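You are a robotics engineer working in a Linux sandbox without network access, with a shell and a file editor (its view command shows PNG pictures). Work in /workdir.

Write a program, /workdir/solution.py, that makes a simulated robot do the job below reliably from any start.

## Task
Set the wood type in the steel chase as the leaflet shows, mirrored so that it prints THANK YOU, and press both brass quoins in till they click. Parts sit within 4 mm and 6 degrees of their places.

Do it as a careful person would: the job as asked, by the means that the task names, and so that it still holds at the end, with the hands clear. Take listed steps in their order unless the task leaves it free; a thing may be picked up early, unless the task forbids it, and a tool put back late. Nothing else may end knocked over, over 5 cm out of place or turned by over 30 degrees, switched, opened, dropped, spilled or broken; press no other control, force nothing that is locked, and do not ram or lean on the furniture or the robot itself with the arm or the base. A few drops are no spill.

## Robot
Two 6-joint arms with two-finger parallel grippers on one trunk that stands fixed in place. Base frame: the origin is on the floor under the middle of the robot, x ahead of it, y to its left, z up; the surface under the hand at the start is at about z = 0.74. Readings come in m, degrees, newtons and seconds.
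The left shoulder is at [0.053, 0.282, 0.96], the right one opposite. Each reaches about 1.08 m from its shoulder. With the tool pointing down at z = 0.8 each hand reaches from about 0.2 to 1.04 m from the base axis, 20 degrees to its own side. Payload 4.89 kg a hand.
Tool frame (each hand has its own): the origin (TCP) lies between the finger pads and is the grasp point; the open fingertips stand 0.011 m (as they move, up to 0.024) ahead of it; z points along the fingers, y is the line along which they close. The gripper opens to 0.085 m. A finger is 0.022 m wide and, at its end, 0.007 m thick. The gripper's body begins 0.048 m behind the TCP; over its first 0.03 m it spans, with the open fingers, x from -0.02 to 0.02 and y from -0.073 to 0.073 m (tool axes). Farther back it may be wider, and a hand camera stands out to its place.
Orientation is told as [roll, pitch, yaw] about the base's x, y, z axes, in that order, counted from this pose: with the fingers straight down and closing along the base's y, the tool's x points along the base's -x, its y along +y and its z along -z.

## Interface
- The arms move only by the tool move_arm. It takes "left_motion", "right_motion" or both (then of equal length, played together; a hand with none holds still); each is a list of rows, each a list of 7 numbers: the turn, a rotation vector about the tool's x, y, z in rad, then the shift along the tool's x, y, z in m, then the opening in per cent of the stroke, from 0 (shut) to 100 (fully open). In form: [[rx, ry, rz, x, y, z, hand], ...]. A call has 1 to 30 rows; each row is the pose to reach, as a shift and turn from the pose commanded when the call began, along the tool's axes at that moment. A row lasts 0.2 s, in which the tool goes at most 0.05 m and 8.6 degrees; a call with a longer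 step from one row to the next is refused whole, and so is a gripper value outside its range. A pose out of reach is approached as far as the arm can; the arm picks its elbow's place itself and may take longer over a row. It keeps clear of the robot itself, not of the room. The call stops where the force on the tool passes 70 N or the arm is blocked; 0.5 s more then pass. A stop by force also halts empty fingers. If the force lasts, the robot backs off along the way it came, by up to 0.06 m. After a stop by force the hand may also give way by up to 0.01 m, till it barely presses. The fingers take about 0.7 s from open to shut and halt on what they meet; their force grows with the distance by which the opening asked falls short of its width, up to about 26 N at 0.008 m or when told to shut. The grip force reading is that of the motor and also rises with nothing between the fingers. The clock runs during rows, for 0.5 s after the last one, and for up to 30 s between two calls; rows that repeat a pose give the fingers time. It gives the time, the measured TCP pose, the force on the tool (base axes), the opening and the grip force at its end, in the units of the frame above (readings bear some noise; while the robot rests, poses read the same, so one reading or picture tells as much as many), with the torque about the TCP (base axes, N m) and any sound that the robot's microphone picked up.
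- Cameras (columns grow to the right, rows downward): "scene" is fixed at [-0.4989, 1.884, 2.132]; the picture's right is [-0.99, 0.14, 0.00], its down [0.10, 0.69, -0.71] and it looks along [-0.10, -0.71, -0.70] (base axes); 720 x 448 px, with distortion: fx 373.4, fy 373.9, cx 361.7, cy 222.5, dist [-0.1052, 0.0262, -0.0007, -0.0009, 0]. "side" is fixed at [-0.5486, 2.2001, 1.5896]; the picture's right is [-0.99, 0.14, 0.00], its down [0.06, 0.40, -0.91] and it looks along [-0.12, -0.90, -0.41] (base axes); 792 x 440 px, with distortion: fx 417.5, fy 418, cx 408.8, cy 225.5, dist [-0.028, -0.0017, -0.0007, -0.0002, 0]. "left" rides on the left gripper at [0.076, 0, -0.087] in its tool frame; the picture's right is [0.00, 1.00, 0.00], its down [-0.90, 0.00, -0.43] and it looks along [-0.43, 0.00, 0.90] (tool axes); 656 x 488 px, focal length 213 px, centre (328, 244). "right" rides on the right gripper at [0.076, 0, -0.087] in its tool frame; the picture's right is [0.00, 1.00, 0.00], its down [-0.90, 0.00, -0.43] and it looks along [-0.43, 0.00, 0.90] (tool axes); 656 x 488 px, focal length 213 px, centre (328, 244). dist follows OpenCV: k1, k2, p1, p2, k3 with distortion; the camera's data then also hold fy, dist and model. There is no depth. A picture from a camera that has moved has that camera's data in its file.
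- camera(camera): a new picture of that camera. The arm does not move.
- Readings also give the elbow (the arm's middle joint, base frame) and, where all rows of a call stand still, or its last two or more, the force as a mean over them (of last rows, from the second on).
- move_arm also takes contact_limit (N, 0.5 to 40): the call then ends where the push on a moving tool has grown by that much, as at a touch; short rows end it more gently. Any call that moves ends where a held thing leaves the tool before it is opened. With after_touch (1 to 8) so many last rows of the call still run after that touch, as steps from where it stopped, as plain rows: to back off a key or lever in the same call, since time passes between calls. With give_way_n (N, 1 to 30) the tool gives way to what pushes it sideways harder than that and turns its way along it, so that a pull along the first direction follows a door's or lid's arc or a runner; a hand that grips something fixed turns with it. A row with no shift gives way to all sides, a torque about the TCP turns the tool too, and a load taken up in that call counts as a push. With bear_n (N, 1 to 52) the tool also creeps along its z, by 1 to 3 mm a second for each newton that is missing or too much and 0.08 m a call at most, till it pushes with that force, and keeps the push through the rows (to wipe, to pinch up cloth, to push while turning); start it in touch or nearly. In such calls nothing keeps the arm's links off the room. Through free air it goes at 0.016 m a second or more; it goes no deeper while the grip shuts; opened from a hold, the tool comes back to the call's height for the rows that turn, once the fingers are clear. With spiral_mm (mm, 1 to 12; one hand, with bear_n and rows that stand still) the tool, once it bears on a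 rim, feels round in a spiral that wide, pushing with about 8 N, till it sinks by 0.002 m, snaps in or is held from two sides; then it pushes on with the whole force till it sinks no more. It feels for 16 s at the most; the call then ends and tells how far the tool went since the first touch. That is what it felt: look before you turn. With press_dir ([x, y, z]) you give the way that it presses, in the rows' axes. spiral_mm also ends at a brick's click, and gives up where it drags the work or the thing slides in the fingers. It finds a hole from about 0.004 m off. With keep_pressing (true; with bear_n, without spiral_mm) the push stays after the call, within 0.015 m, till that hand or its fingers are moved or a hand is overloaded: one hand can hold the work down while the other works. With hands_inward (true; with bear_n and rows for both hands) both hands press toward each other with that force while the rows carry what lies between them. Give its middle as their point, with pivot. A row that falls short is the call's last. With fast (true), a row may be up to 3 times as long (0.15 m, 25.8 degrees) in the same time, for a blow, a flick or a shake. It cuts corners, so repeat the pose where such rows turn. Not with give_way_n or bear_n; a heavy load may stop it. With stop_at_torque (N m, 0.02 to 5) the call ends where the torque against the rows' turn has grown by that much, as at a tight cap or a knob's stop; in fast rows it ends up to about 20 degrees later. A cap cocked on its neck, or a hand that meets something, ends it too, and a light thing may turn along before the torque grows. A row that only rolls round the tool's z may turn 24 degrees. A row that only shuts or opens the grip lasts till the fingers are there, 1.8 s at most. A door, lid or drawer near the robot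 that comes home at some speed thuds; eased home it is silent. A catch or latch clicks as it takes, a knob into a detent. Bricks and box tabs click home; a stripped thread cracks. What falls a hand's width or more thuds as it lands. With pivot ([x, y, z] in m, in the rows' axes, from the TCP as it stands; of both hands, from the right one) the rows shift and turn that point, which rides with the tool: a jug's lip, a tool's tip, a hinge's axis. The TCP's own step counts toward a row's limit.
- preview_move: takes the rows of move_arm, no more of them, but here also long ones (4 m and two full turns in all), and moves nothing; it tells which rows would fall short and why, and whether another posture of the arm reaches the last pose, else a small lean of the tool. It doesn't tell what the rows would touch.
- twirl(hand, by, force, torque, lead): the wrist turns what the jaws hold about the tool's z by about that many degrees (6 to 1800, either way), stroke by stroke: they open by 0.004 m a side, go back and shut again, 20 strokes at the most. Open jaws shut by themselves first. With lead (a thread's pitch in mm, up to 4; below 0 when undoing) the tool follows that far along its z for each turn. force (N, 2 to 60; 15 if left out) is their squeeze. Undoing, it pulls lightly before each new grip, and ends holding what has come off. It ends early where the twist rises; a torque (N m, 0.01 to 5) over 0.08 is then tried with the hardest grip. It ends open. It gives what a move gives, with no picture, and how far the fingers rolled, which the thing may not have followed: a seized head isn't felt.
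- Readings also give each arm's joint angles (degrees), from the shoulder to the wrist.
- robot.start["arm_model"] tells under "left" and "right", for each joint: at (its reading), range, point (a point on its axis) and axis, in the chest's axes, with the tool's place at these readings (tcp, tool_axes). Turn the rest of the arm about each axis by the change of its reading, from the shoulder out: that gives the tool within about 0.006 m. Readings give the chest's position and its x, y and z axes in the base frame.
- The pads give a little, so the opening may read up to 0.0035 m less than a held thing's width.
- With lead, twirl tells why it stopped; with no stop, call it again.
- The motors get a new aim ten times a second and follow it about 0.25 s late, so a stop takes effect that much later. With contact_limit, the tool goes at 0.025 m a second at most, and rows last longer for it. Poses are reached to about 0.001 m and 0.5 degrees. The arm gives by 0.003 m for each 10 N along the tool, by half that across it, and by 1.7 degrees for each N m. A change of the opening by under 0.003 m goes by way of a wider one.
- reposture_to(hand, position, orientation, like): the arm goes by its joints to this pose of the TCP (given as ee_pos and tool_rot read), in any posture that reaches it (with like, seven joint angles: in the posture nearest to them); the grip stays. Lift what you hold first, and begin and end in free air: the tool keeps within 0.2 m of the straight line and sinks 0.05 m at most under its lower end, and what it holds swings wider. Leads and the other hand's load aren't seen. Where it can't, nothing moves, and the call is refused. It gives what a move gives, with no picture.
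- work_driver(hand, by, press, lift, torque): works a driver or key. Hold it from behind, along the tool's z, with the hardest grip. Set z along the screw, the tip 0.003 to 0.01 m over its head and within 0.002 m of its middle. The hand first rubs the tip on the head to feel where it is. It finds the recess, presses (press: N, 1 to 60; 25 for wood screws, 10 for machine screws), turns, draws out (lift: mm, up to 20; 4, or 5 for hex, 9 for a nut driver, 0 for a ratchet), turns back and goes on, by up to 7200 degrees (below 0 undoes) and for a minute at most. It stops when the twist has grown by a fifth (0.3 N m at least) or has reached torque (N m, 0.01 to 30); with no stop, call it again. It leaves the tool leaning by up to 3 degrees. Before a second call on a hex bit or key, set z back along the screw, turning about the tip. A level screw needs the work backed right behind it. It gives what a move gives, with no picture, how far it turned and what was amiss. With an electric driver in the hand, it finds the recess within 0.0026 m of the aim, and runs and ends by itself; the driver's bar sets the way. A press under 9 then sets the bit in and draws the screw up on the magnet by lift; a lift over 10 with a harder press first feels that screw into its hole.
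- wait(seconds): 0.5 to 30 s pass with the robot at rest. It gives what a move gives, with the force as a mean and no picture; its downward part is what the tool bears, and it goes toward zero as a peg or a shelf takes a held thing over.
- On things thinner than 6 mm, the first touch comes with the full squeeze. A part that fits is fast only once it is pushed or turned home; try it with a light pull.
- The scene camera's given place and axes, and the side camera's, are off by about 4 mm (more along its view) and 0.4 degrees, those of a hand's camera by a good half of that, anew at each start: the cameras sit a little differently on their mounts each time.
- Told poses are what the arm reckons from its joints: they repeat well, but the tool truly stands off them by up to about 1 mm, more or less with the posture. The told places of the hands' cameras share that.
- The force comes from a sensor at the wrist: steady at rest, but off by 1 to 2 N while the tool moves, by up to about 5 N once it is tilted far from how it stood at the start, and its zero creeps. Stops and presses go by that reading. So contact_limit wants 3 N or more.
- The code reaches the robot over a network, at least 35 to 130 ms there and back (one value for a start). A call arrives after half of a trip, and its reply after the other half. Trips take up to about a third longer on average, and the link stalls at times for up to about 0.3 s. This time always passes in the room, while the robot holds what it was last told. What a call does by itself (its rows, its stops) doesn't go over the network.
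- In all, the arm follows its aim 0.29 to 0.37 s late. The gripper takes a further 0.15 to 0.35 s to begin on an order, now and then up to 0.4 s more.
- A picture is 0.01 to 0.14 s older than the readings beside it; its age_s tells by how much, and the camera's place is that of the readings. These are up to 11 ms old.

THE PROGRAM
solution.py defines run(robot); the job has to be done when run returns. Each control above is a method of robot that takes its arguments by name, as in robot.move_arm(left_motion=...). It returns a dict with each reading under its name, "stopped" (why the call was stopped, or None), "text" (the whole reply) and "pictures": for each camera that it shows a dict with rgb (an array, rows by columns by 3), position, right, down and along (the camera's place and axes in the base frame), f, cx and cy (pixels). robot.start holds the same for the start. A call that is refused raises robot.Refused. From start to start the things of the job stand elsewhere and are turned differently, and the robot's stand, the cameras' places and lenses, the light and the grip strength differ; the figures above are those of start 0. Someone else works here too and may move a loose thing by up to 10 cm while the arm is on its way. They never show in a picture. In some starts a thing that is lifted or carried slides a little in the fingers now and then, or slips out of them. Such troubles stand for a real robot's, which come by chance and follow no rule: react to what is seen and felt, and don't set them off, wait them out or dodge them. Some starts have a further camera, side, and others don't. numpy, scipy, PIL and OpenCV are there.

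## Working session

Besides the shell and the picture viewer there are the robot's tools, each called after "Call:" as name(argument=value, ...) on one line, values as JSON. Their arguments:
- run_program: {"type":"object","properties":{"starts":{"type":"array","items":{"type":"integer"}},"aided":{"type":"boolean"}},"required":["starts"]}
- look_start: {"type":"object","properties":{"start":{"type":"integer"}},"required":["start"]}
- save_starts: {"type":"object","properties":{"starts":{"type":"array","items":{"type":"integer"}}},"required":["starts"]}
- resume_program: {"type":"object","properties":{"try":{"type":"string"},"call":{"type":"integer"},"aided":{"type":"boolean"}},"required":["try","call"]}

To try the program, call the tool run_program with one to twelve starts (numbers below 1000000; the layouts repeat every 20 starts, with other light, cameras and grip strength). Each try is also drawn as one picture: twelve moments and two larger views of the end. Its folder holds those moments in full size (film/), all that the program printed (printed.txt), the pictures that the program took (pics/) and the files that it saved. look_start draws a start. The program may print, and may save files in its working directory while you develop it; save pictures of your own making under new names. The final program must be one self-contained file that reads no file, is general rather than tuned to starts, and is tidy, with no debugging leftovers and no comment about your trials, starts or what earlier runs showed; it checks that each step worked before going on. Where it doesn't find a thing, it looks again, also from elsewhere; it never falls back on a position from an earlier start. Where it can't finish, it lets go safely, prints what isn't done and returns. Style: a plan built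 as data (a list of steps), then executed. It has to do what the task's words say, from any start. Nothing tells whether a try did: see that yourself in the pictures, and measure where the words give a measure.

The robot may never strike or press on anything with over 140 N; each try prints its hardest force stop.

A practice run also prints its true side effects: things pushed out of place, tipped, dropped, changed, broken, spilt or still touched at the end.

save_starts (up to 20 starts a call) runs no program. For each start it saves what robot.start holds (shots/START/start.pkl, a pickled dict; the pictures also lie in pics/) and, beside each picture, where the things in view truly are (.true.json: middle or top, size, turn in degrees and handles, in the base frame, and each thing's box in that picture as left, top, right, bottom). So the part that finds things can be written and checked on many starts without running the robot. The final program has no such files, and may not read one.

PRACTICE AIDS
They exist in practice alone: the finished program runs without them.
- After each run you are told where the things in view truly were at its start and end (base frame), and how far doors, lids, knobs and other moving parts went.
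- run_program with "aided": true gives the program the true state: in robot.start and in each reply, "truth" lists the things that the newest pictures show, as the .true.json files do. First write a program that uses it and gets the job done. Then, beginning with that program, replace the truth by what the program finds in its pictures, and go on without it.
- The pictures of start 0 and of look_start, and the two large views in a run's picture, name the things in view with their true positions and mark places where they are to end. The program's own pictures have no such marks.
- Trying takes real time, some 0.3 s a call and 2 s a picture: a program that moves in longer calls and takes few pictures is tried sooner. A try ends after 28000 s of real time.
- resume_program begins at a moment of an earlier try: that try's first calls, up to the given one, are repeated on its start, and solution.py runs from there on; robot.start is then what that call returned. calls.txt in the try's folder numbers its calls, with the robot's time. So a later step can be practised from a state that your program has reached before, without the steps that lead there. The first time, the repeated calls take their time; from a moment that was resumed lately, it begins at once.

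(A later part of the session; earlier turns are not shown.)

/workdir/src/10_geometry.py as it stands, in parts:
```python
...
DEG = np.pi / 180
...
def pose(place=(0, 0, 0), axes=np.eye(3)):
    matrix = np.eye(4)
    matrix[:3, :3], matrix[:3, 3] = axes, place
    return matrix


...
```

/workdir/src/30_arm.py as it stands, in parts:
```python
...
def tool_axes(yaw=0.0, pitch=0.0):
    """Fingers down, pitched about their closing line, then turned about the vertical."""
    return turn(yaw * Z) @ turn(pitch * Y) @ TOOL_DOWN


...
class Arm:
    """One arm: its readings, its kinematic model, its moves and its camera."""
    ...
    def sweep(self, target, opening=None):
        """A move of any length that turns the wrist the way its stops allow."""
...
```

Call:
run_program(starts=[1,2,6,9,13,17,18,4], aided=true)

```text
start 1: the program ran to its end; ended at 66 s after 53 calls; force stops 0; side effects: none; picture: runs/006_start1/film.png
truly, at the start (base frame, m): spacing bar middle [0.703, -0.055, 0.758], turned -100.0 degrees; letter t block middle [0.479, -0.196, 0.761], turned 139.0 degrees; letter h block middle [0.487, -0.315, 0.756], turned 52.0 degrees; letter a block middle [0.489, 0.151, 0.761], turned -133.0 degrees; letter n block middle [0.542, 0.15, 0.761], turned 15.0 degrees; letter k block middle [0.635, -0.06, 0.761], turned 148.0 degrees; flower type block middle [0.432, -0.126, 0.756], turned -112.0 degrees; letter y block middle [0.426, 0.179, 0.752], turned -88.0 degrees; letter o block middle [0.605, 0.297, 0.761], turned 132.0 degrees; letter u block middle [0.351, 0.006, 0.752], turned 175.0 degrees; flower type block middle [0.414, -0.076, 0.75], turned 27.0 degrees; brass quoin middle [0.554, -0.118, 0.759], turned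 -113.0 degrees; brass quoin middle [0.619, -0.332, 0.748], turned 66.0 degrees; letter e block middle [0.659, -0.225, 0.761], turned 86.0 degrees; letter l block middle [0.579, 0.225, 0.761], turned -85.0 degrees; steel chase middle [0.539, 0.0, 0.756], turned -90.0 degrees
truly, at the end (base frame, m): spacing bar middle [0.703, -0.055, 0.758], turned -100.0 degrees; letter t block middle [0.479, -0.196, 0.761], turned 139.0 degrees; letter h block middle [0.487, -0.315, 0.756], turned 52.0 degrees; letter a block middle [0.489, 0.151, 0.761], turned -133.0 degrees; letter n block middle [0.542, 0.15, 0.761], turned 15.0 degrees; letter k block middle [0.635, -0.06, 0.761], turned 148.0 degrees; flower type block middle [0.432, -0.126, 0.756], turned -112.0 degrees; letter y block middle [0.426, 0.179, 0.752], turned -88.0 degrees; letter o block middle [0.605, 0.297, 0.761], turned 132.0 degrees; letter u block middle [0.351, 0.006, 0.752], turned 175.0 degrees; flower type block middle [0.414, -0.076, 0.75], turned 27.0 degrees; brass quoin middle [0.554, -0.118, 0.759], turned -113.0 degrees; letter l block middle [0.579, 0.225, 0.761], turned -85.0 degrees; letter e block middle [0.659, -0.225, 0.761], turned 86.0 degrees

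start 2: the program ran to its end; ended at 76 s after 67 calls; force stops 0; side effects: none; picture: runs/006_start2/film.png
truly, at the start (base frame, m): spacing bar middle [0.6, 0.304, 0.757], turned 19.0 degrees; letter t block middle [0.586, -0.218, 0.761], turned 130.0 degrees; letter h block middle [0.723, -0.125, 0.761], turned 104.0 degrees; letter a block middle [0.7, -0.014, 0.761], turned 90.0 degrees; letter n block middle [0.479, 0.187, 0.761], turned 98.0 degrees; letter k block middle [0.661, 0.098, 0.761], turned -28.0 degrees; flower type block middle [0.37, -0.014, 0.752], turned -72.0 degrees; letter y block middle [0.629, 0.18, 0.761], turned -9.0 degrees; letter o block middle [0.432, -0.119, 0.756], turned -101.0 degrees; letter u block middle [0.6, -0.313, 0.756], turned -9.0 degrees; flower type block middle [0.383, -0.154, 0.752], turned -136.0 degrees; brass quoin middle [0.714, 0.29, 0.759], turned 146.0 degrees; brass quoin middle [0.437, -0.307, 0.75], turned 13.0 degrees; letter e block middle [0.659, -0.225, 0.761], turned 86.0 degrees; letter l block middle [0.579, 0.225, 0.761], turned -85.0 degrees; steel chase middle [0.539, 0.0, 0.756], turned -90.0 degrees
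truly, at the end (base frame, m): spacing bar middle [0.6, 0.304, 0.757], turned 19.0 degrees; letter t block middle [0.586, -0.218, 0.761], turned 130.0 degrees; letter h block middle [0.723, -0.125, 0.761], turned 104.0 degrees; letter a block middle [0.7, -0.014, 0.761], turned 90.0 degrees; letter n block middle [0.479, 0.187, 0.761], turned 98.0 degrees; letter k block middle [0.661, 0.098, 0.761], turned -28.0 degrees; flower type block middle [0.37, -0.014, 0.752], turned -72.0 degrees; letter y block middle [0.629, 0.18, 0.761], turned -9.0 degrees; letter o block middle [0.432, -0.119, 0.756], turned -101.0 degrees; letter u block middle [0.6, -0.313, 0.756], turned -9.0 degrees; flower type block middle [0.383, -0.154, 0.752], turned -136.0 degrees; brass quoin middle [0.714, 0.29, 0.759], turned 146.0 degrees; brass quoin middle [0.437, -0.307, 0.75], turned 13.0 degrees; letter l block middle [0.579, 0.225, 0.761], turned -85.0 degrees; letter e block middle [0.659, -0.225, 0.761], turned 86.0 degrees
0 [-0.8  0.6 -0.1] [ 0.  -0.1  0.2]
1 [ 0.1 -0.6  0.1] [ 0.1  0.3 -0.2]
2 [0.1 0.6 0.1] [-0.  -0.2 -0.2]
3 [ 0.2 -0.3  0.2] [ 0.  -0.2  0.3]
4 [ 0.4 -0.3  0.3] [0.1 0.3 0.3]
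5 [-0.5 -0.1  0.4] [ 0.1  0.3 -0.2]
6 [ 0.2  0.  -0.2] [-0.5 -0.1 -0.2]
7 [0.1 0.  0. ] [-0.  -0.2 -0.2]
8 [0.1 0.  0. ] [ 0.  -0.2  0.3]
9 [-0.5  0.3 -0.4] [ 0.   0.3 -0.2]
10 [ 0.6  0.2 -0.3] [-0.1 -0.3  0.3]
11 [-0.7  0.3 -0.2] [ 0.   0.3 -0.2]

start 6: the program ran to its end; ended at 63 s after 53 calls; force stops 0; side effects: none; picture: runs/006_start6/film.png
truly, at the start (base frame, m): spacing bar middle [0.505, 0.228, 0.758], turned 82.0 degrees; letter t block middle [0.391, -0.255, 0.752], turned 94.0 degrees; letter h block middle [0.475, -0.292, 0.761], turned 142.0 degrees; letter a block middle [0.418, -0.008, 0.753], turned 28.0 degrees; letter n block middle [0.368, 0.133, 0.752], turned -71.0 degrees; letter k block middle [0.696, 0.287, 0.761], turned -81.0 degrees; flower type block middle [0.625, -0.022, 0.761], turned -94.0 degrees; letter y block middle [0.721, 0.237, 0.761], turned -4.0 degrees; letter o block middle [0.659, -0.101, 0.761], turned -9.0 degrees; letter u block middle [0.388, 0.006, 0.752], turned -87.0 degrees; flower type block middle [0.523, -0.143, 0.761], turned 134.0 degrees; brass quoin middle [0.64, 0.02, 0.759], turned -179.0 degrees; brass quoin middle [0.55, -0.279, 0.759], turned -51.0 degrees; letter l block middle [0.579, 0.225, 0.761], turned -85.0 degrees; letter e block middle [0.659, -0.225, 0.761], turned 86.0 degrees; steel chase middle [0.539, 0.0, 0.756], turned -90.0 degrees
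truly, at the end (base frame, m): spacing bar middle [0.505, 0.228, 0.758], turned 82.0 degrees; letter t block middle [0.391, -0.255, 0.752], turned 94.0 degrees; letter h block middle [0.475, -0.292, 0.761], turned 142.0 degrees; letter a block middle [0.418, -0.008, 0.753], turned 28.0 degrees; letter n block middle [0.368, 0.133, 0.752], turned -71.0 degrees; letter k block middle [0.696, 0.287, 0.761], turned -81.0 degrees; flower type block middle [0.625, -0.022, 0.761], turned -94.0 degrees; letter y block middle [0.721, 0.237, 0.761], turned -4.0 degrees; letter o block middle [0.659, -0.101, 0.761], turned -9.0 degrees; letter u block middle [0.388, 0.006, 0.752], turned -87.0 degrees; flower type block middle [0.523, -0.143, 0.761], turned 134.0 degrees; brass quoin middle [0.64, 0.02, 0.759], turned -179.0 degrees; brass quoin middle [0.55, -0.279, 0.759], turned -51.0 degrees; letter l block middle [0.579, 0.225, 0.761], turned -85.0 degrees; letter e block middle [0.659, -0.225, 0.761], turned 86.0 degrees

start 9: the program ran to its end; ended at 73 s after 67 calls; force stops 0; side effects: none; picture: runs/006_start9/film.png
truly, at the start (base frame, m): spacing bar middle [0.711, 0.022, 0.758], turned -96.0 degrees; letter t block middle [0.427, -0.165, 0.751], turned -168.0 degrees; letter h block middle [0.509, -0.331, 0.752], turned 71.0 degrees; letter a block middle [0.674, 0.218, 0.761], turned -114.0 degrees; letter n block middle [0.669, 0.294, 0.761], turned 74.0 degrees; letter k block middle [0.598, 0.293, 0.761], turned 41.0 degrees; flower type block middle [0.636, -0.293, 0.761], turned 94.0 degrees; letter y block middle [0.531, 0.314, 0.756], turned -74.0 degrees; letter o block middle [0.334, 0.138, 0.752], turned -4.0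 degrees; letter u block middle [0.578, -0.312, 0.757], turned 56.0 degrees; flower type block middle [0.699, -0.145, 0.761], turned -18.0 degrees; brass quoin middle [0.467, 0.141, 0.759], turned -18.0 degrees; brass quoin middle [0.594, -0.137, 0.759], turned 85.0 degrees; letter l block middle [0.579, 0.225, 0.761], turned -85.0 degrees; steel chase middle [0.539, 0.0, 0.756], turned -90.0 degrees; greeting work board middle [0.599, 0.0, 0.755], turned -90.0 degrees
truly, at the end (base frame, m): spacing bar middle [0.711, 0.022, 0.758], turned -96.0 degrees; letter t block middle [0.427, -0.165, 0.751], turned -168.0 degrees; letter h block middle [0.509, -0.331, 0.752], turned 71.0 degrees; letter a block middle [0.674, 0.218, 0.761], turned -114.0 degrees; letter n block middle [0.669, 0.294, 0.761], turned 74.0 degrees; letter k block middle [0.598, 0.293, 0.761], turned 41.0 degrees; flower type block middle [0.636, -0.293, 0.761], turned 94.0 degrees; letter y block middle [0.531, 0.314, 0.756], turned -74.0 degrees; letter o block middle [0.334, 0.138, 0.752], turned -4.0 degrees; letter u block middle [0.578, -0.312, 0.757], turned 56.0 degrees; flower type block middle [0.699, -0.145, 0.761], turned -18.0 degrees; brass quoin middle [0.467, 0.141, 0.759], turned -18.0 degrees; brass quoin middle [0.594, -0.137, 0.759], turned 85.0 degrees; letter l block middle [0.579, 0.225, 0.761], turned -85.0 degrees; letter e block middle [0.659, -0.225, 0.761], turned 86.0 degrees
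0 [ 0.4  0.  -0.9] [0.2 0.2 0. ]
1 [-0.1 -0.1  0.3] [0.2 0.1 0. ]
2 [ 0.  -0.1  0.3] [-0.3  0.2 -0. ]
3 [-0.3  0.   0. ] [ 0.1 -0.4 -0. ]
4 [0.1 0.3 0.2] [-0.3  0.1 -0. ]
5 [-0.2  0.1  0. ] [0.2 0.1 0. ]
6 [ 0.3 -0.6 -0.2] [0.2 0.1 0. ]
7 [ 0.6  0.  -0.2] [-0.4 -0.3  0. ]
8 [-0.5  0.5 -0.2] [0.2 0.1 0. ]
9 [0.  0.  0.6] [0.2 0.1 0. ]
10 [ 0.1 -0.4 -0.5] [-0.4  0.1 -0. ]
11 [-0.1 -0.1  0.7] [0.2 0.1 0. ]

start 13: the program ran to its end; ended at 74 s after 67 calls; force stops 0; side effects: none; picture: runs/006_start13/film.png
truly, at the start (base frame, m): spacing bar middle [0.697, 0.055, 0.758], turned -87.0 degrees; letter t block middle [0.523, -0.126, 0.761], turned -83.0 degrees; letter h block middle [0.475, -0.276, 0.752], turned 21.0 degrees; letter a block middle [0.65, 0.162, 0.761], turned -21.0 degrees; letter n block middle [0.576, 0.379, 0.752], turned -57.0 degrees; letter k block middle [0.575, 0.232, 0.761], turned 100.0 degrees; flower type block middle [0.379, 0.124, 0.752], turned 165.0 degrees; letter y block middle [0.689, 0.305, 0.761], turned 72.0 degrees; letter o block middle [0.424, 0.136, 0.752], turned 72.0 degrees; letter u block middle [0.349, -0.05, 0.752], turned 95.0 degrees; flower type block middle [0.7, -0.072, 0.761], turned -56.0 degrees; brass quoin middle [0.425, 0.19, 0.748], turned -152.0 degrees; brass quoin middle [0.59, -0.168, 0.759], turned 90.0 degrees; letter e block middle [0.659, -0.175, 0.761], turned 86.0 degrees; letter l block middle [0.579, 0.275, 0.761], turned -85.0 degrees; steel chase middle [0.539, 0.05, 0.756], turned -90.0 degrees
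truly, at the end (base frame, m): spacing bar middle [0.697, 0.055, 0.758], turned -87.0 degrees; letter t block middle [0.523, -0.126, 0.761], turned -83.0 degrees; letter h block middle [0.475, -0.276, 0.752], turned 21.0 degrees; letter a block middle [0.65, 0.162, 0.761], turned -21.0 degrees; letter n block middle [0.576, 0.379, 0.752], turned -57.0 degrees; letter k block middle [0.575, 0.232, 0.761], turned 100.0 degrees; flower type block middle [0.379, 0.124, 0.752], turned 165.0 degrees; letter y block middle [0.689, 0.305, 0.761], turned 72.0 degrees; letter o block middle [0.424, 0.136, 0.752], turned 72.0 degrees; letter u block middle [0.349, -0.05, 0.752], turned 95.0 degrees; flower type block middle [0.7, -0.072, 0.761], turned -56.0 degrees; brass quoin middle [0.425, 0.19, 0.748], turned -152.0 degrees; brass quoin middle [0.59, -0.168, 0.759], turned 90.0 degrees; letter l block middle [0.579, 0.275, 0.761], turned -85.0 degrees; letter e block middle [0.659, -0.175, 0.761], turned 86.0 degrees
0 [ 0.7  0.2 -0.1] [0.1 0.1 0.3]
1 [-0.3 -0.   0.3] [ 0.1 -0.  -0.2]
2 [-0.4 -0.   0.3] [-0.4 -0.1 -0.2]
3 [ 0.7 -0.  -0.4] [ 0.1  0.1 -0.2]
4 [-0.3 -0.4 -0.2] [0.1 0.1 0.3]
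5 [ 0.3  0.8 -0.4] [-0.   0.1  0.3]
6 [-0.2 -0.8  0.7] [ 0.2 -0.4 -0.2]
7 [-0.1  0.3 -0.3] [-0.4 -0.1 -0.2]
8 [-0.2  0.4 -0.1] [0.2 0.1 0.3]
9 [ 0.  -0.1  0.4] [ 0.2  0.1 -0.2]
10 [ 0.  -0.1  0.1] [-0.3  0.  -0.2]
11 [-0.1 -0.1  0. ] [0.2 0.1 0.3]

start 17: the program ran to its end; ended at 65 s after 53 calls; force stops 0; side effects: none; picture: runs/006_start17/film.png
truly, at the start (base frame, m): spacing bar middle [0.429, 0.23, 0.756], turned 24.0 degrees; letter t block middle [0.53, -0.146, 0.761], turned 126.0 degrees; letter h block middle [0.619, -0.315, 0.757], turned 39.0 degrees; letter a block middle [0.724, 0.187, 0.761], turned 86.0 degrees; letter n block middle [0.637, 0.172, 0.761], turned 173.0 degrees; letter k block middle [0.358, 0.135, 0.752], turned 171.0 degrees; flower type block middle [0.434, -0.201, 0.756], turned 102.0 degrees; letter y block middle [0.474, 0.314, 0.757], turned 134.0 degrees; letter o block middle [0.354, -0.04, 0.752], turned 129.0 degrees; letter u block middle [0.645, -0.079, 0.761], turned -168.0 degrees; flower type block middle [0.428, -0.058, 0.75], turned -13.0 degrees; brass quoin middle [0.425, -0.108, 0.748], turned 172.0 degrees; brass quoin middle [0.631, 0.091, 0.759], turned -162.0 degrees; letter e block middle [0.659, -0.225, 0.761], turned 86.0 degrees; letter l block middle [0.579, 0.225, 0.761], turned -85.0 degrees; greeting work board middle [0.599, 0.0, 0.755], turned -90.0 degrees
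truly, at the end (base frame, m): spacing bar middle [0.429, 0.23, 0.756], turned 24.0 degrees; letter t block middle [0.53, -0.146, 0.761], turned 126.0 degrees; letter h block middle [0.619, -0.315, 0.757], turned 39.0 degrees; letter a block middle [0.724, 0.187, 0.761], turned 86.0 degrees; letter n block middle [0.637, 0.172, 0.761], turned 173.0 degrees; letter k block middle [0.358, 0.135, 0.752], turned 171.0 degrees; flower type block middle [0.434, -0.201, 0.756], turned 102.0 degrees; letter y block middle [0.474, 0.314, 0.757], turned 134.0 degrees; letter o block middle [0.354, -0.04, 0.752], turned 129.0 degrees; letter u block middle [0.645, -0.079, 0.761], turned -168.0 degrees; flower type block middle [0.428, -0.058, 0.75], turned -13.0 degrees; brass quoin middle [0.425, -0.108, 0.748], turned 172.0 degrees; brass quoin middle [0.631, 0.091, 0.759], turned -162.0 degrees; letter l block middle [0.579, 0.225, 0.761], turned -85.0 degrees; letter e block middle [0.659, -0.225, 0.761], turned 86.0 degrees

start 18: the program ran to its end; ended at 81 s after 67 calls; force stops 0; side effects: none; picture: runs/006_start18/film.png
truly, at the start (base frame, m): spacing bar middle [0.68, -0.037, 0.758], turned -130.0 degrees; letter t block middle [0.561, -0.12, 0.761], turned 18.0 degrees; letter h block middle [0.63, -0.319, 0.756], turned -16.0 degrees; letter a block middle [0.434, 0.033, 0.756], turned 153.0 degrees; letter n block middle [0.542, 0.285, 0.761], turned 83.0 degrees; letter k block middle [0.473, 0.137, 0.761], turned 89.0 degrees; flower type block middle [0.394, -0.033, 0.752], turned -106.0 degrees; letter y block middle [0.502, 0.365, 0.752], turned -72.0 degrees; letter o block middle [0.412, -0.177, 0.752], turned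 110.0 degrees; letter u block middle [0.507, -0.318, 0.756], turned 164.0 degrees; flower type block middle [0.46, -0.325, 0.75], turned -108.0 degrees; brass quoin middle [0.361, 0.076, 0.75], turned 66.0 degrees; brass quoin middle [0.585, 0.117, 0.759], turned 20.0 degrees; letter l block middle [0.579, 0.225, 0.761], turned -85.0 degrees; steel chase middle [0.539, 0.0, 0.756], turned -90.0 degrees; letter e block middle [0.659, -0.225, 0.761], turned 86.0 degrees
truly, at the end (base frame, m): spacing bar middle [0.68, -0.037, 0.758], turned -130.0 degrees; letter t block middle [0.561, -0.12, 0.761], turned 18.0 degrees; letter h block middle [0.63, -0.319, 0.756], turned -16.0 degrees; letter a block middle [0.434, 0.033, 0.756], turned 153.0 degrees; letter n block middle [0.542, 0.285, 0.761], turned 83.0 degrees; letter k block middle [0.473, 0.137, 0.761], turned 89.0 degrees; flower type block middle [0.394, -0.033, 0.752], turned -106.0 degrees; letter y block middle [0.502, 0.365, 0.752], turned -72.0 degrees; letter o block middle [0.412, -0.177, 0.752], turned 110.0 degrees; letter u block middle [0.507, -0.318, 0.756], turned 164.0 degrees; flower type block middle [0.46, -0.325, 0.75], turned -108.0 degrees; brass quoin middle [0.361, 0.076, 0.75], turned 66.0 degrees; brass quoin middle [0.585, 0.117, 0.759], turned 20.0 degrees; letter l block middle [0.579, 0.225, 0.761], turned -85.0 degrees; letter e block middle [0.659, -0.225, 0.761], turned 86.0 degrees
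0 [-0.4  0.7 -0.6] [-0.3  0.4 -0. ]
1 [ 0.2 -0.8  0.6] [ 0.1 -0.3 -0. ]
2 [-0.6  0.6 -0.1] [0.2 0.2 0. ]
3 [ 0.1 -0.3 -0.5] [ 0.1 -0.2 -0. ]
4 [0.6 0.1 0.6] [-0.2  0.2 -0. ]
5 [-0.6  0.2 -0.5] [-0.2  0.1 -0. ]
6 [ 0.2 -0.3 -0.2] [0.3 0.  0. ]
7 [0.1 0.  0. ] [-0.2 -0.3  0. ]
8 [ 0.1 -0.1  0. ] [-0.   0.2  0. ]
9 [-0.3  0.3  0.4] [-0.   0.2  0. ]
10 [-0.3  0.3  0.4] [-0.1 -0.3  0. ]
11 [ 0.1 -0.4 -0.7] [-0.   0.2  0. ]

start 4: the program ran to its end; ended at 68 s after 53 calls; force stops 0; side effects: none; picture: runs/006_start4/film.png
truly, at the start (base frame, m): spacing bar middle [0.697, 0.005, 0.758], turned -87.0 degrees; letter t block middle [0.451, -0.203, 0.761], turned 2.0 degrees; letter h block middle [0.621, -0.338, 0.752], turned 41.0 degrees; letter a block middle [0.628, -0.01, 0.761], turned 95.0 degrees; letter n block middle [0.725, -0.099, 0.761], turned -96.0 degrees; letter k block middle [0.706, 0.187, 0.761], turned 177.0 degrees; flower type block middle [0.383, -0.259, 0.752], turned 36.0 degrees; letter y block middle [0.583, 0.276, 0.761], turned -142.0 degrees; letter o block middle [0.43, 0.056, 0.752], turned 12.0 degrees; letter u block middle [0.612, -0.285, 0.761], turned 0.0 degrees; flower type block middle [0.718, -0.156, 0.761], turned 49.0 degrees; brass quoin middle [0.56, -0.267, 0.759], turned -57.0 degrees; brass quoin middle [0.654, -0.175, 0.759], turned -81.0 degrees; letter l block middle [0.579, 0.225, 0.761], turned -85.0 degrees; greeting work board middle [0.599, 0.0, 0.755], turned -90.0 degrees; steel chase middle [0.539, 0.0, 0.756], turned -90.0 degrees
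truly, at the end (base frame, m): spacing bar middle [0.697, 0.005, 0.758], turned -87.0 degrees; letter t block middle [0.451, -0.203, 0.761], turned 2.0 degrees; letter h block middle [0.621, -0.338, 0.752], turned 41.0 degrees; letter a block middle [0.628, -0.01, 0.761], turned 95.0 degrees; letter n block middle [0.725, -0.099, 0.761], turned -96.0 degrees; letter k block middle [0.706, 0.187, 0.761], turned 177.0 degrees; flower type block middle [0.383, -0.259, 0.752], turned 36.0 degrees; letter y block middle [0.583, 0.276, 0.761], turned -142.0 degrees; letter o block middle [0.43, 0.056, 0.752], turned 12.0 degrees; letter u block middle [0.612, -0.285, 0.761], turned 0.0 degrees; flower type block middle [0.718, -0.156, 0.761], turned 49.0 degrees; brass quoin middle [0.56, -0.267, 0.759], turned -57.0 degrees; brass quoin middle [0.654, -0.175, 0.759], turned -81.0 degrees; letter l block middle [0.579, 0.225, 0.761], turned -85.0 degrees; letter e block middle [0.659, -0.225, 0.761], turned 86.0 degrees
```

```bash
cd /workdir; cat src/10_geometry.py src/30_arm.py > solution.py; cat >> solution.py <<'E'
def run(robot):
    A=Arm(robot,'right')
    A.sweep(pose([0.55,-0.05,0.85],tool_axes(-90*DEG)))
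    def step(row,n,hold=1):
        out=[]
        for k in range(n):
            r=robot.move_arm(right_motion=[row+[100]]*hold)
            out.append([*(np.array(r['right_ee_pos'])*1000-[550,-50,850]),*(np.array(r['right_tool_rot'])+[0,0,90])])
        out=np.array(out); print(row)
        for c in range(6): print('  ',' '.join('%.1f'%v for v in out[:,c]))
    step([0,0,0,0,0.0002,0],14); step([0,0,0,0,-0.0002,0],14)
    step([0,0,0.1*DEG,0,0,0],14); step([0,0,-0.1*DEG,0,0,0],10)
    step([0,0,0,0,0,0.0013],12)
    step([0,0,0,0,0,0],4)
E
```

```text
(no output)
```

Call:
run_program(starts=[2], aided=true)

```text
start 2: the program ran to its end; ended at 64 s after 69 calls; force stops 0; side effects: none; picture: runs/007_start2/film.png
truly, at the start (base frame, m): spacing bar middle [0.6, 0.304, 0.757], turned 19.0 degrees; letter t block middle [0.586, -0.218, 0.761], turned 130.0 degrees; letter h block middle [0.723, -0.125, 0.761], turned 104.0 degrees; letter a block middle [0.7, -0.014, 0.761], turned 90.0 degrees; letter n block middle [0.479, 0.187, 0.761], turned 98.0 degrees; letter k block middle [0.661, 0.098, 0.761], turned -28.0 degrees; flower type block middle [0.37, -0.014, 0.752], turned -72.0 degrees; letter y block middle [0.629, 0.18, 0.761], turned -9.0 degrees; letter o block middle [0.432, -0.119, 0.756], turned -101.0 degrees; letter u block middle [0.6, -0.313, 0.756], turned -9.0 degrees; flower type block middle [0.383, -0.154, 0.752], turned -136.0 degrees; brass quoin middle [0.714, 0.29, 0.759], turned 146.0 degrees; brass quoin middle [0.437, -0.307, 0.75], turned 13.0 degrees; letter e block middle [0.659, -0.225, 0.761], turned 86.0 degrees; letter l block middle [0.579, 0.225, 0.761], turned -85.0 degrees; steel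 chase middle [0.539, 0.0, 0.756], turned -90.0 degrees
truly, at the end (base frame, m): spacing bar middle [0.6, 0.304, 0.757], turned 19.0 degrees; letter t block middle [0.586, -0.218, 0.761], turned 130.0 degrees; letter h block middle [0.723, -0.125, 0.761], turned 104.0 degrees; letter a block middle [0.7, -0.014, 0.761], turned 90.0 degrees; letter n block middle [0.479, 0.187, 0.761], turned 98.0 degrees; letter k block middle [0.661, 0.098, 0.761], turned -28.0 degrees; flower type block middle [0.37, -0.014, 0.752], turned -72.0 degrees; letter y block middle [0.629, 0.18, 0.761], turned -9.0 degrees; letter o block middle [0.432, -0.119, 0.756], turned -101.0 degrees; letter u block middle [0.6, -0.313, 0.756], turned -9.0 degrees; flower type block middle [0.383, -0.154, 0.752], turned -136.0 degrees; brass quoin middle [0.714, 0.29, 0.759], turned 146.0 degrees; brass quoin middle [0.437, -0.307, 0.75], turned 13.0 degrees; steel chase middle [0.539, 0.0, 0.756], turned -90.0 degrees; greeting work board middle [0.599, 0.0, 0.755], turned -90.0 degrees; letter e block middle [0.659, -0.225, 0.761], turned 86.0 degrees
[0, 0, 0, 0, 0.0002, 0]
   0.4 0.4 0.4 1.1 1.1 1.1 1.1 1.1 2.4 2.3 2.3 2.3 2.3 3.3
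   -0.3 -0.3 -0.2 -0.5 -0.5 -0.5 -0.5 -0.5 0.2 0.2 0.2 0.2 0.2 0.1
   0.3 0.3 0.3 0.2 0.1 0.2 0.2 0.2 0.3 0.3 0.3 0.3 0.3 0.2
   -0.1 -0.1 -0.1 -0.1 -0.1 -0.1 -0.1 -0.1 -0.1 -0.1 -0.1 -0.1 -0.1 -0.1
   0.1 0.1 0.1 0.1 0.1 0.1 0.1 0.1 0.1 0.1 0.1 0.1 0.1 0.1
   0.1 0.1 0.1 0.1 0.1 0.1 0.1 0.1 0.1 0.1 0.1 0.1 0.1 0.1
[0, 0, 0, 0, -0.0002, 0]
   3.2 2.3 2.3 2.3 2.3 2.3 1.2 1.3 1.3 1.3 1.3 0.0 0.0 0.0
   0.1 0.3 0.3 0.3 0.3 0.3 -0.5 -0.5 -0.5 -0.5 -0.5 -0.4 -0.3 -0.3
   0.2 0.1 0.2 0.2 0.2 0.2 0.1 0.2 0.2 0.2 0.2 -0.1 0.0 0.0
   -0.1 -0.1 -0.1 -0.1 -0.1 -0.1 -0.1 -0.1 -0.1 -0.1 -0.1 -0.1 -0.1 -0.1
   0.1 0.1 0.1 0.1 0.1 0.1 0.1 0.1 0.1 0.1 0.1 0.1 0.1 0.1
   0.1 0.1 0.1 0.1 0.1 0.1 0.1 0.1 0.1 0.1 0.1 0.1 0.1 0.1
[0, 0, 0.0017453292519943296, 0, 0, 0]
   0.0 0.0 0.0 0.0 0.0 0.0 0.0 0.0 0.0 0.0 0.0 0.0 0.0 0.0
   -0.3 -0.4 -0.3 -0.3 -0.3 -0.3 -0.3 -0.3 -0.3 -0.3 -0.3 -0.3 -0.3 -0.3
   0.0 0.0 0.0 0.0 0.0 0.0 0.0 0.0 0.0 0.0 0.0 0.0 0.0 0.0
   -0.1 -0.1 -0.1 -0.1 -0.1 -0.1 -0.1 -0.1 -0.1 -0.1 -0.1 -0.1 -0.1 -0.1
   0.1 0.1 0.1 0.1 0.1 0.1 0.1 0.1 0.1 0.1 0.1 0.1 0.1 0.1
   0.1 -0.4 -0.4 -0.4 -0.4 -0.4 -0.9 -0.9 -0.9 -0.9 -0.9 -1.4 -1.4 -1.4
[0, 0, -0.0017453292519943296, 0, 0, 0]
   0.0 0.0 0.0 0.0 0.0 0.0 0.0 0.0 0.0 0.0
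   -0.3 -0.3 -0.3 -0.3 -0.3 -0.3 -0.3 -0.3 -0.3 -0.3
   0.0 -0.1 0.0 -0.1 0.0 -0.1 0.0 -0.1 -0.1 -0.1
   -0.1 -0.1 -0.1 -0.1 -0.1 -0.1 -0.1 -0.1 -0.1 -0.1
   0.1 0.1 0.1 0.1 0.1 0.1 0.1 0.1 0.1 0.1
   -1.4 -1.4 -1.4 -0.9 -0.9 -0.9 -0.9 -0.9 -0.4 -0.4
[0, 0, 0, 0, 0, 0.0013]
   0.2 0.1 0.3 0.0 -0.1 0.1 0.0 0.0 0.1 0.3 0.0 0.1
   -0.6 -0.5 -0.4 -0.4 -0.4 -0.5 -0.5 -0.4 -0.4 -0.4 -0.5 -0.5
   -1.0 -2.9 -3.7 -4.6 -6.7 -7.6 -8.5 -10.4 -11.6 -12.8 -14.6 -15.8
   -0.1 -0.1 -0.1 -0.1 -0.1 -0.1 -0.1 -0.1 -0.1 -0.1 -0.1 -0.1
   0.1 0.1 0.1 0.1 0.1 0.2 0.1 0.1 0.1 0.1 0.1 0.1
   -0.4 -0.4 -0.4 -0.4 -0.4 -0.4 -0.4 -0.4 -0.4 -0.4 -0.4 -0.4
[0, 0, 0, 0, 0, 0]
   0.1 0.1 0.1 0.1
   -0.5 -0.5 -0.5 -0.5
   -15.7 -15.7 -15.7 -15.7
   -0.1 -0.1 -0.1 -0.1
   0.1 0.1 0.1 0.1
   -0.4 -0.4 -0.4 -0.4
```

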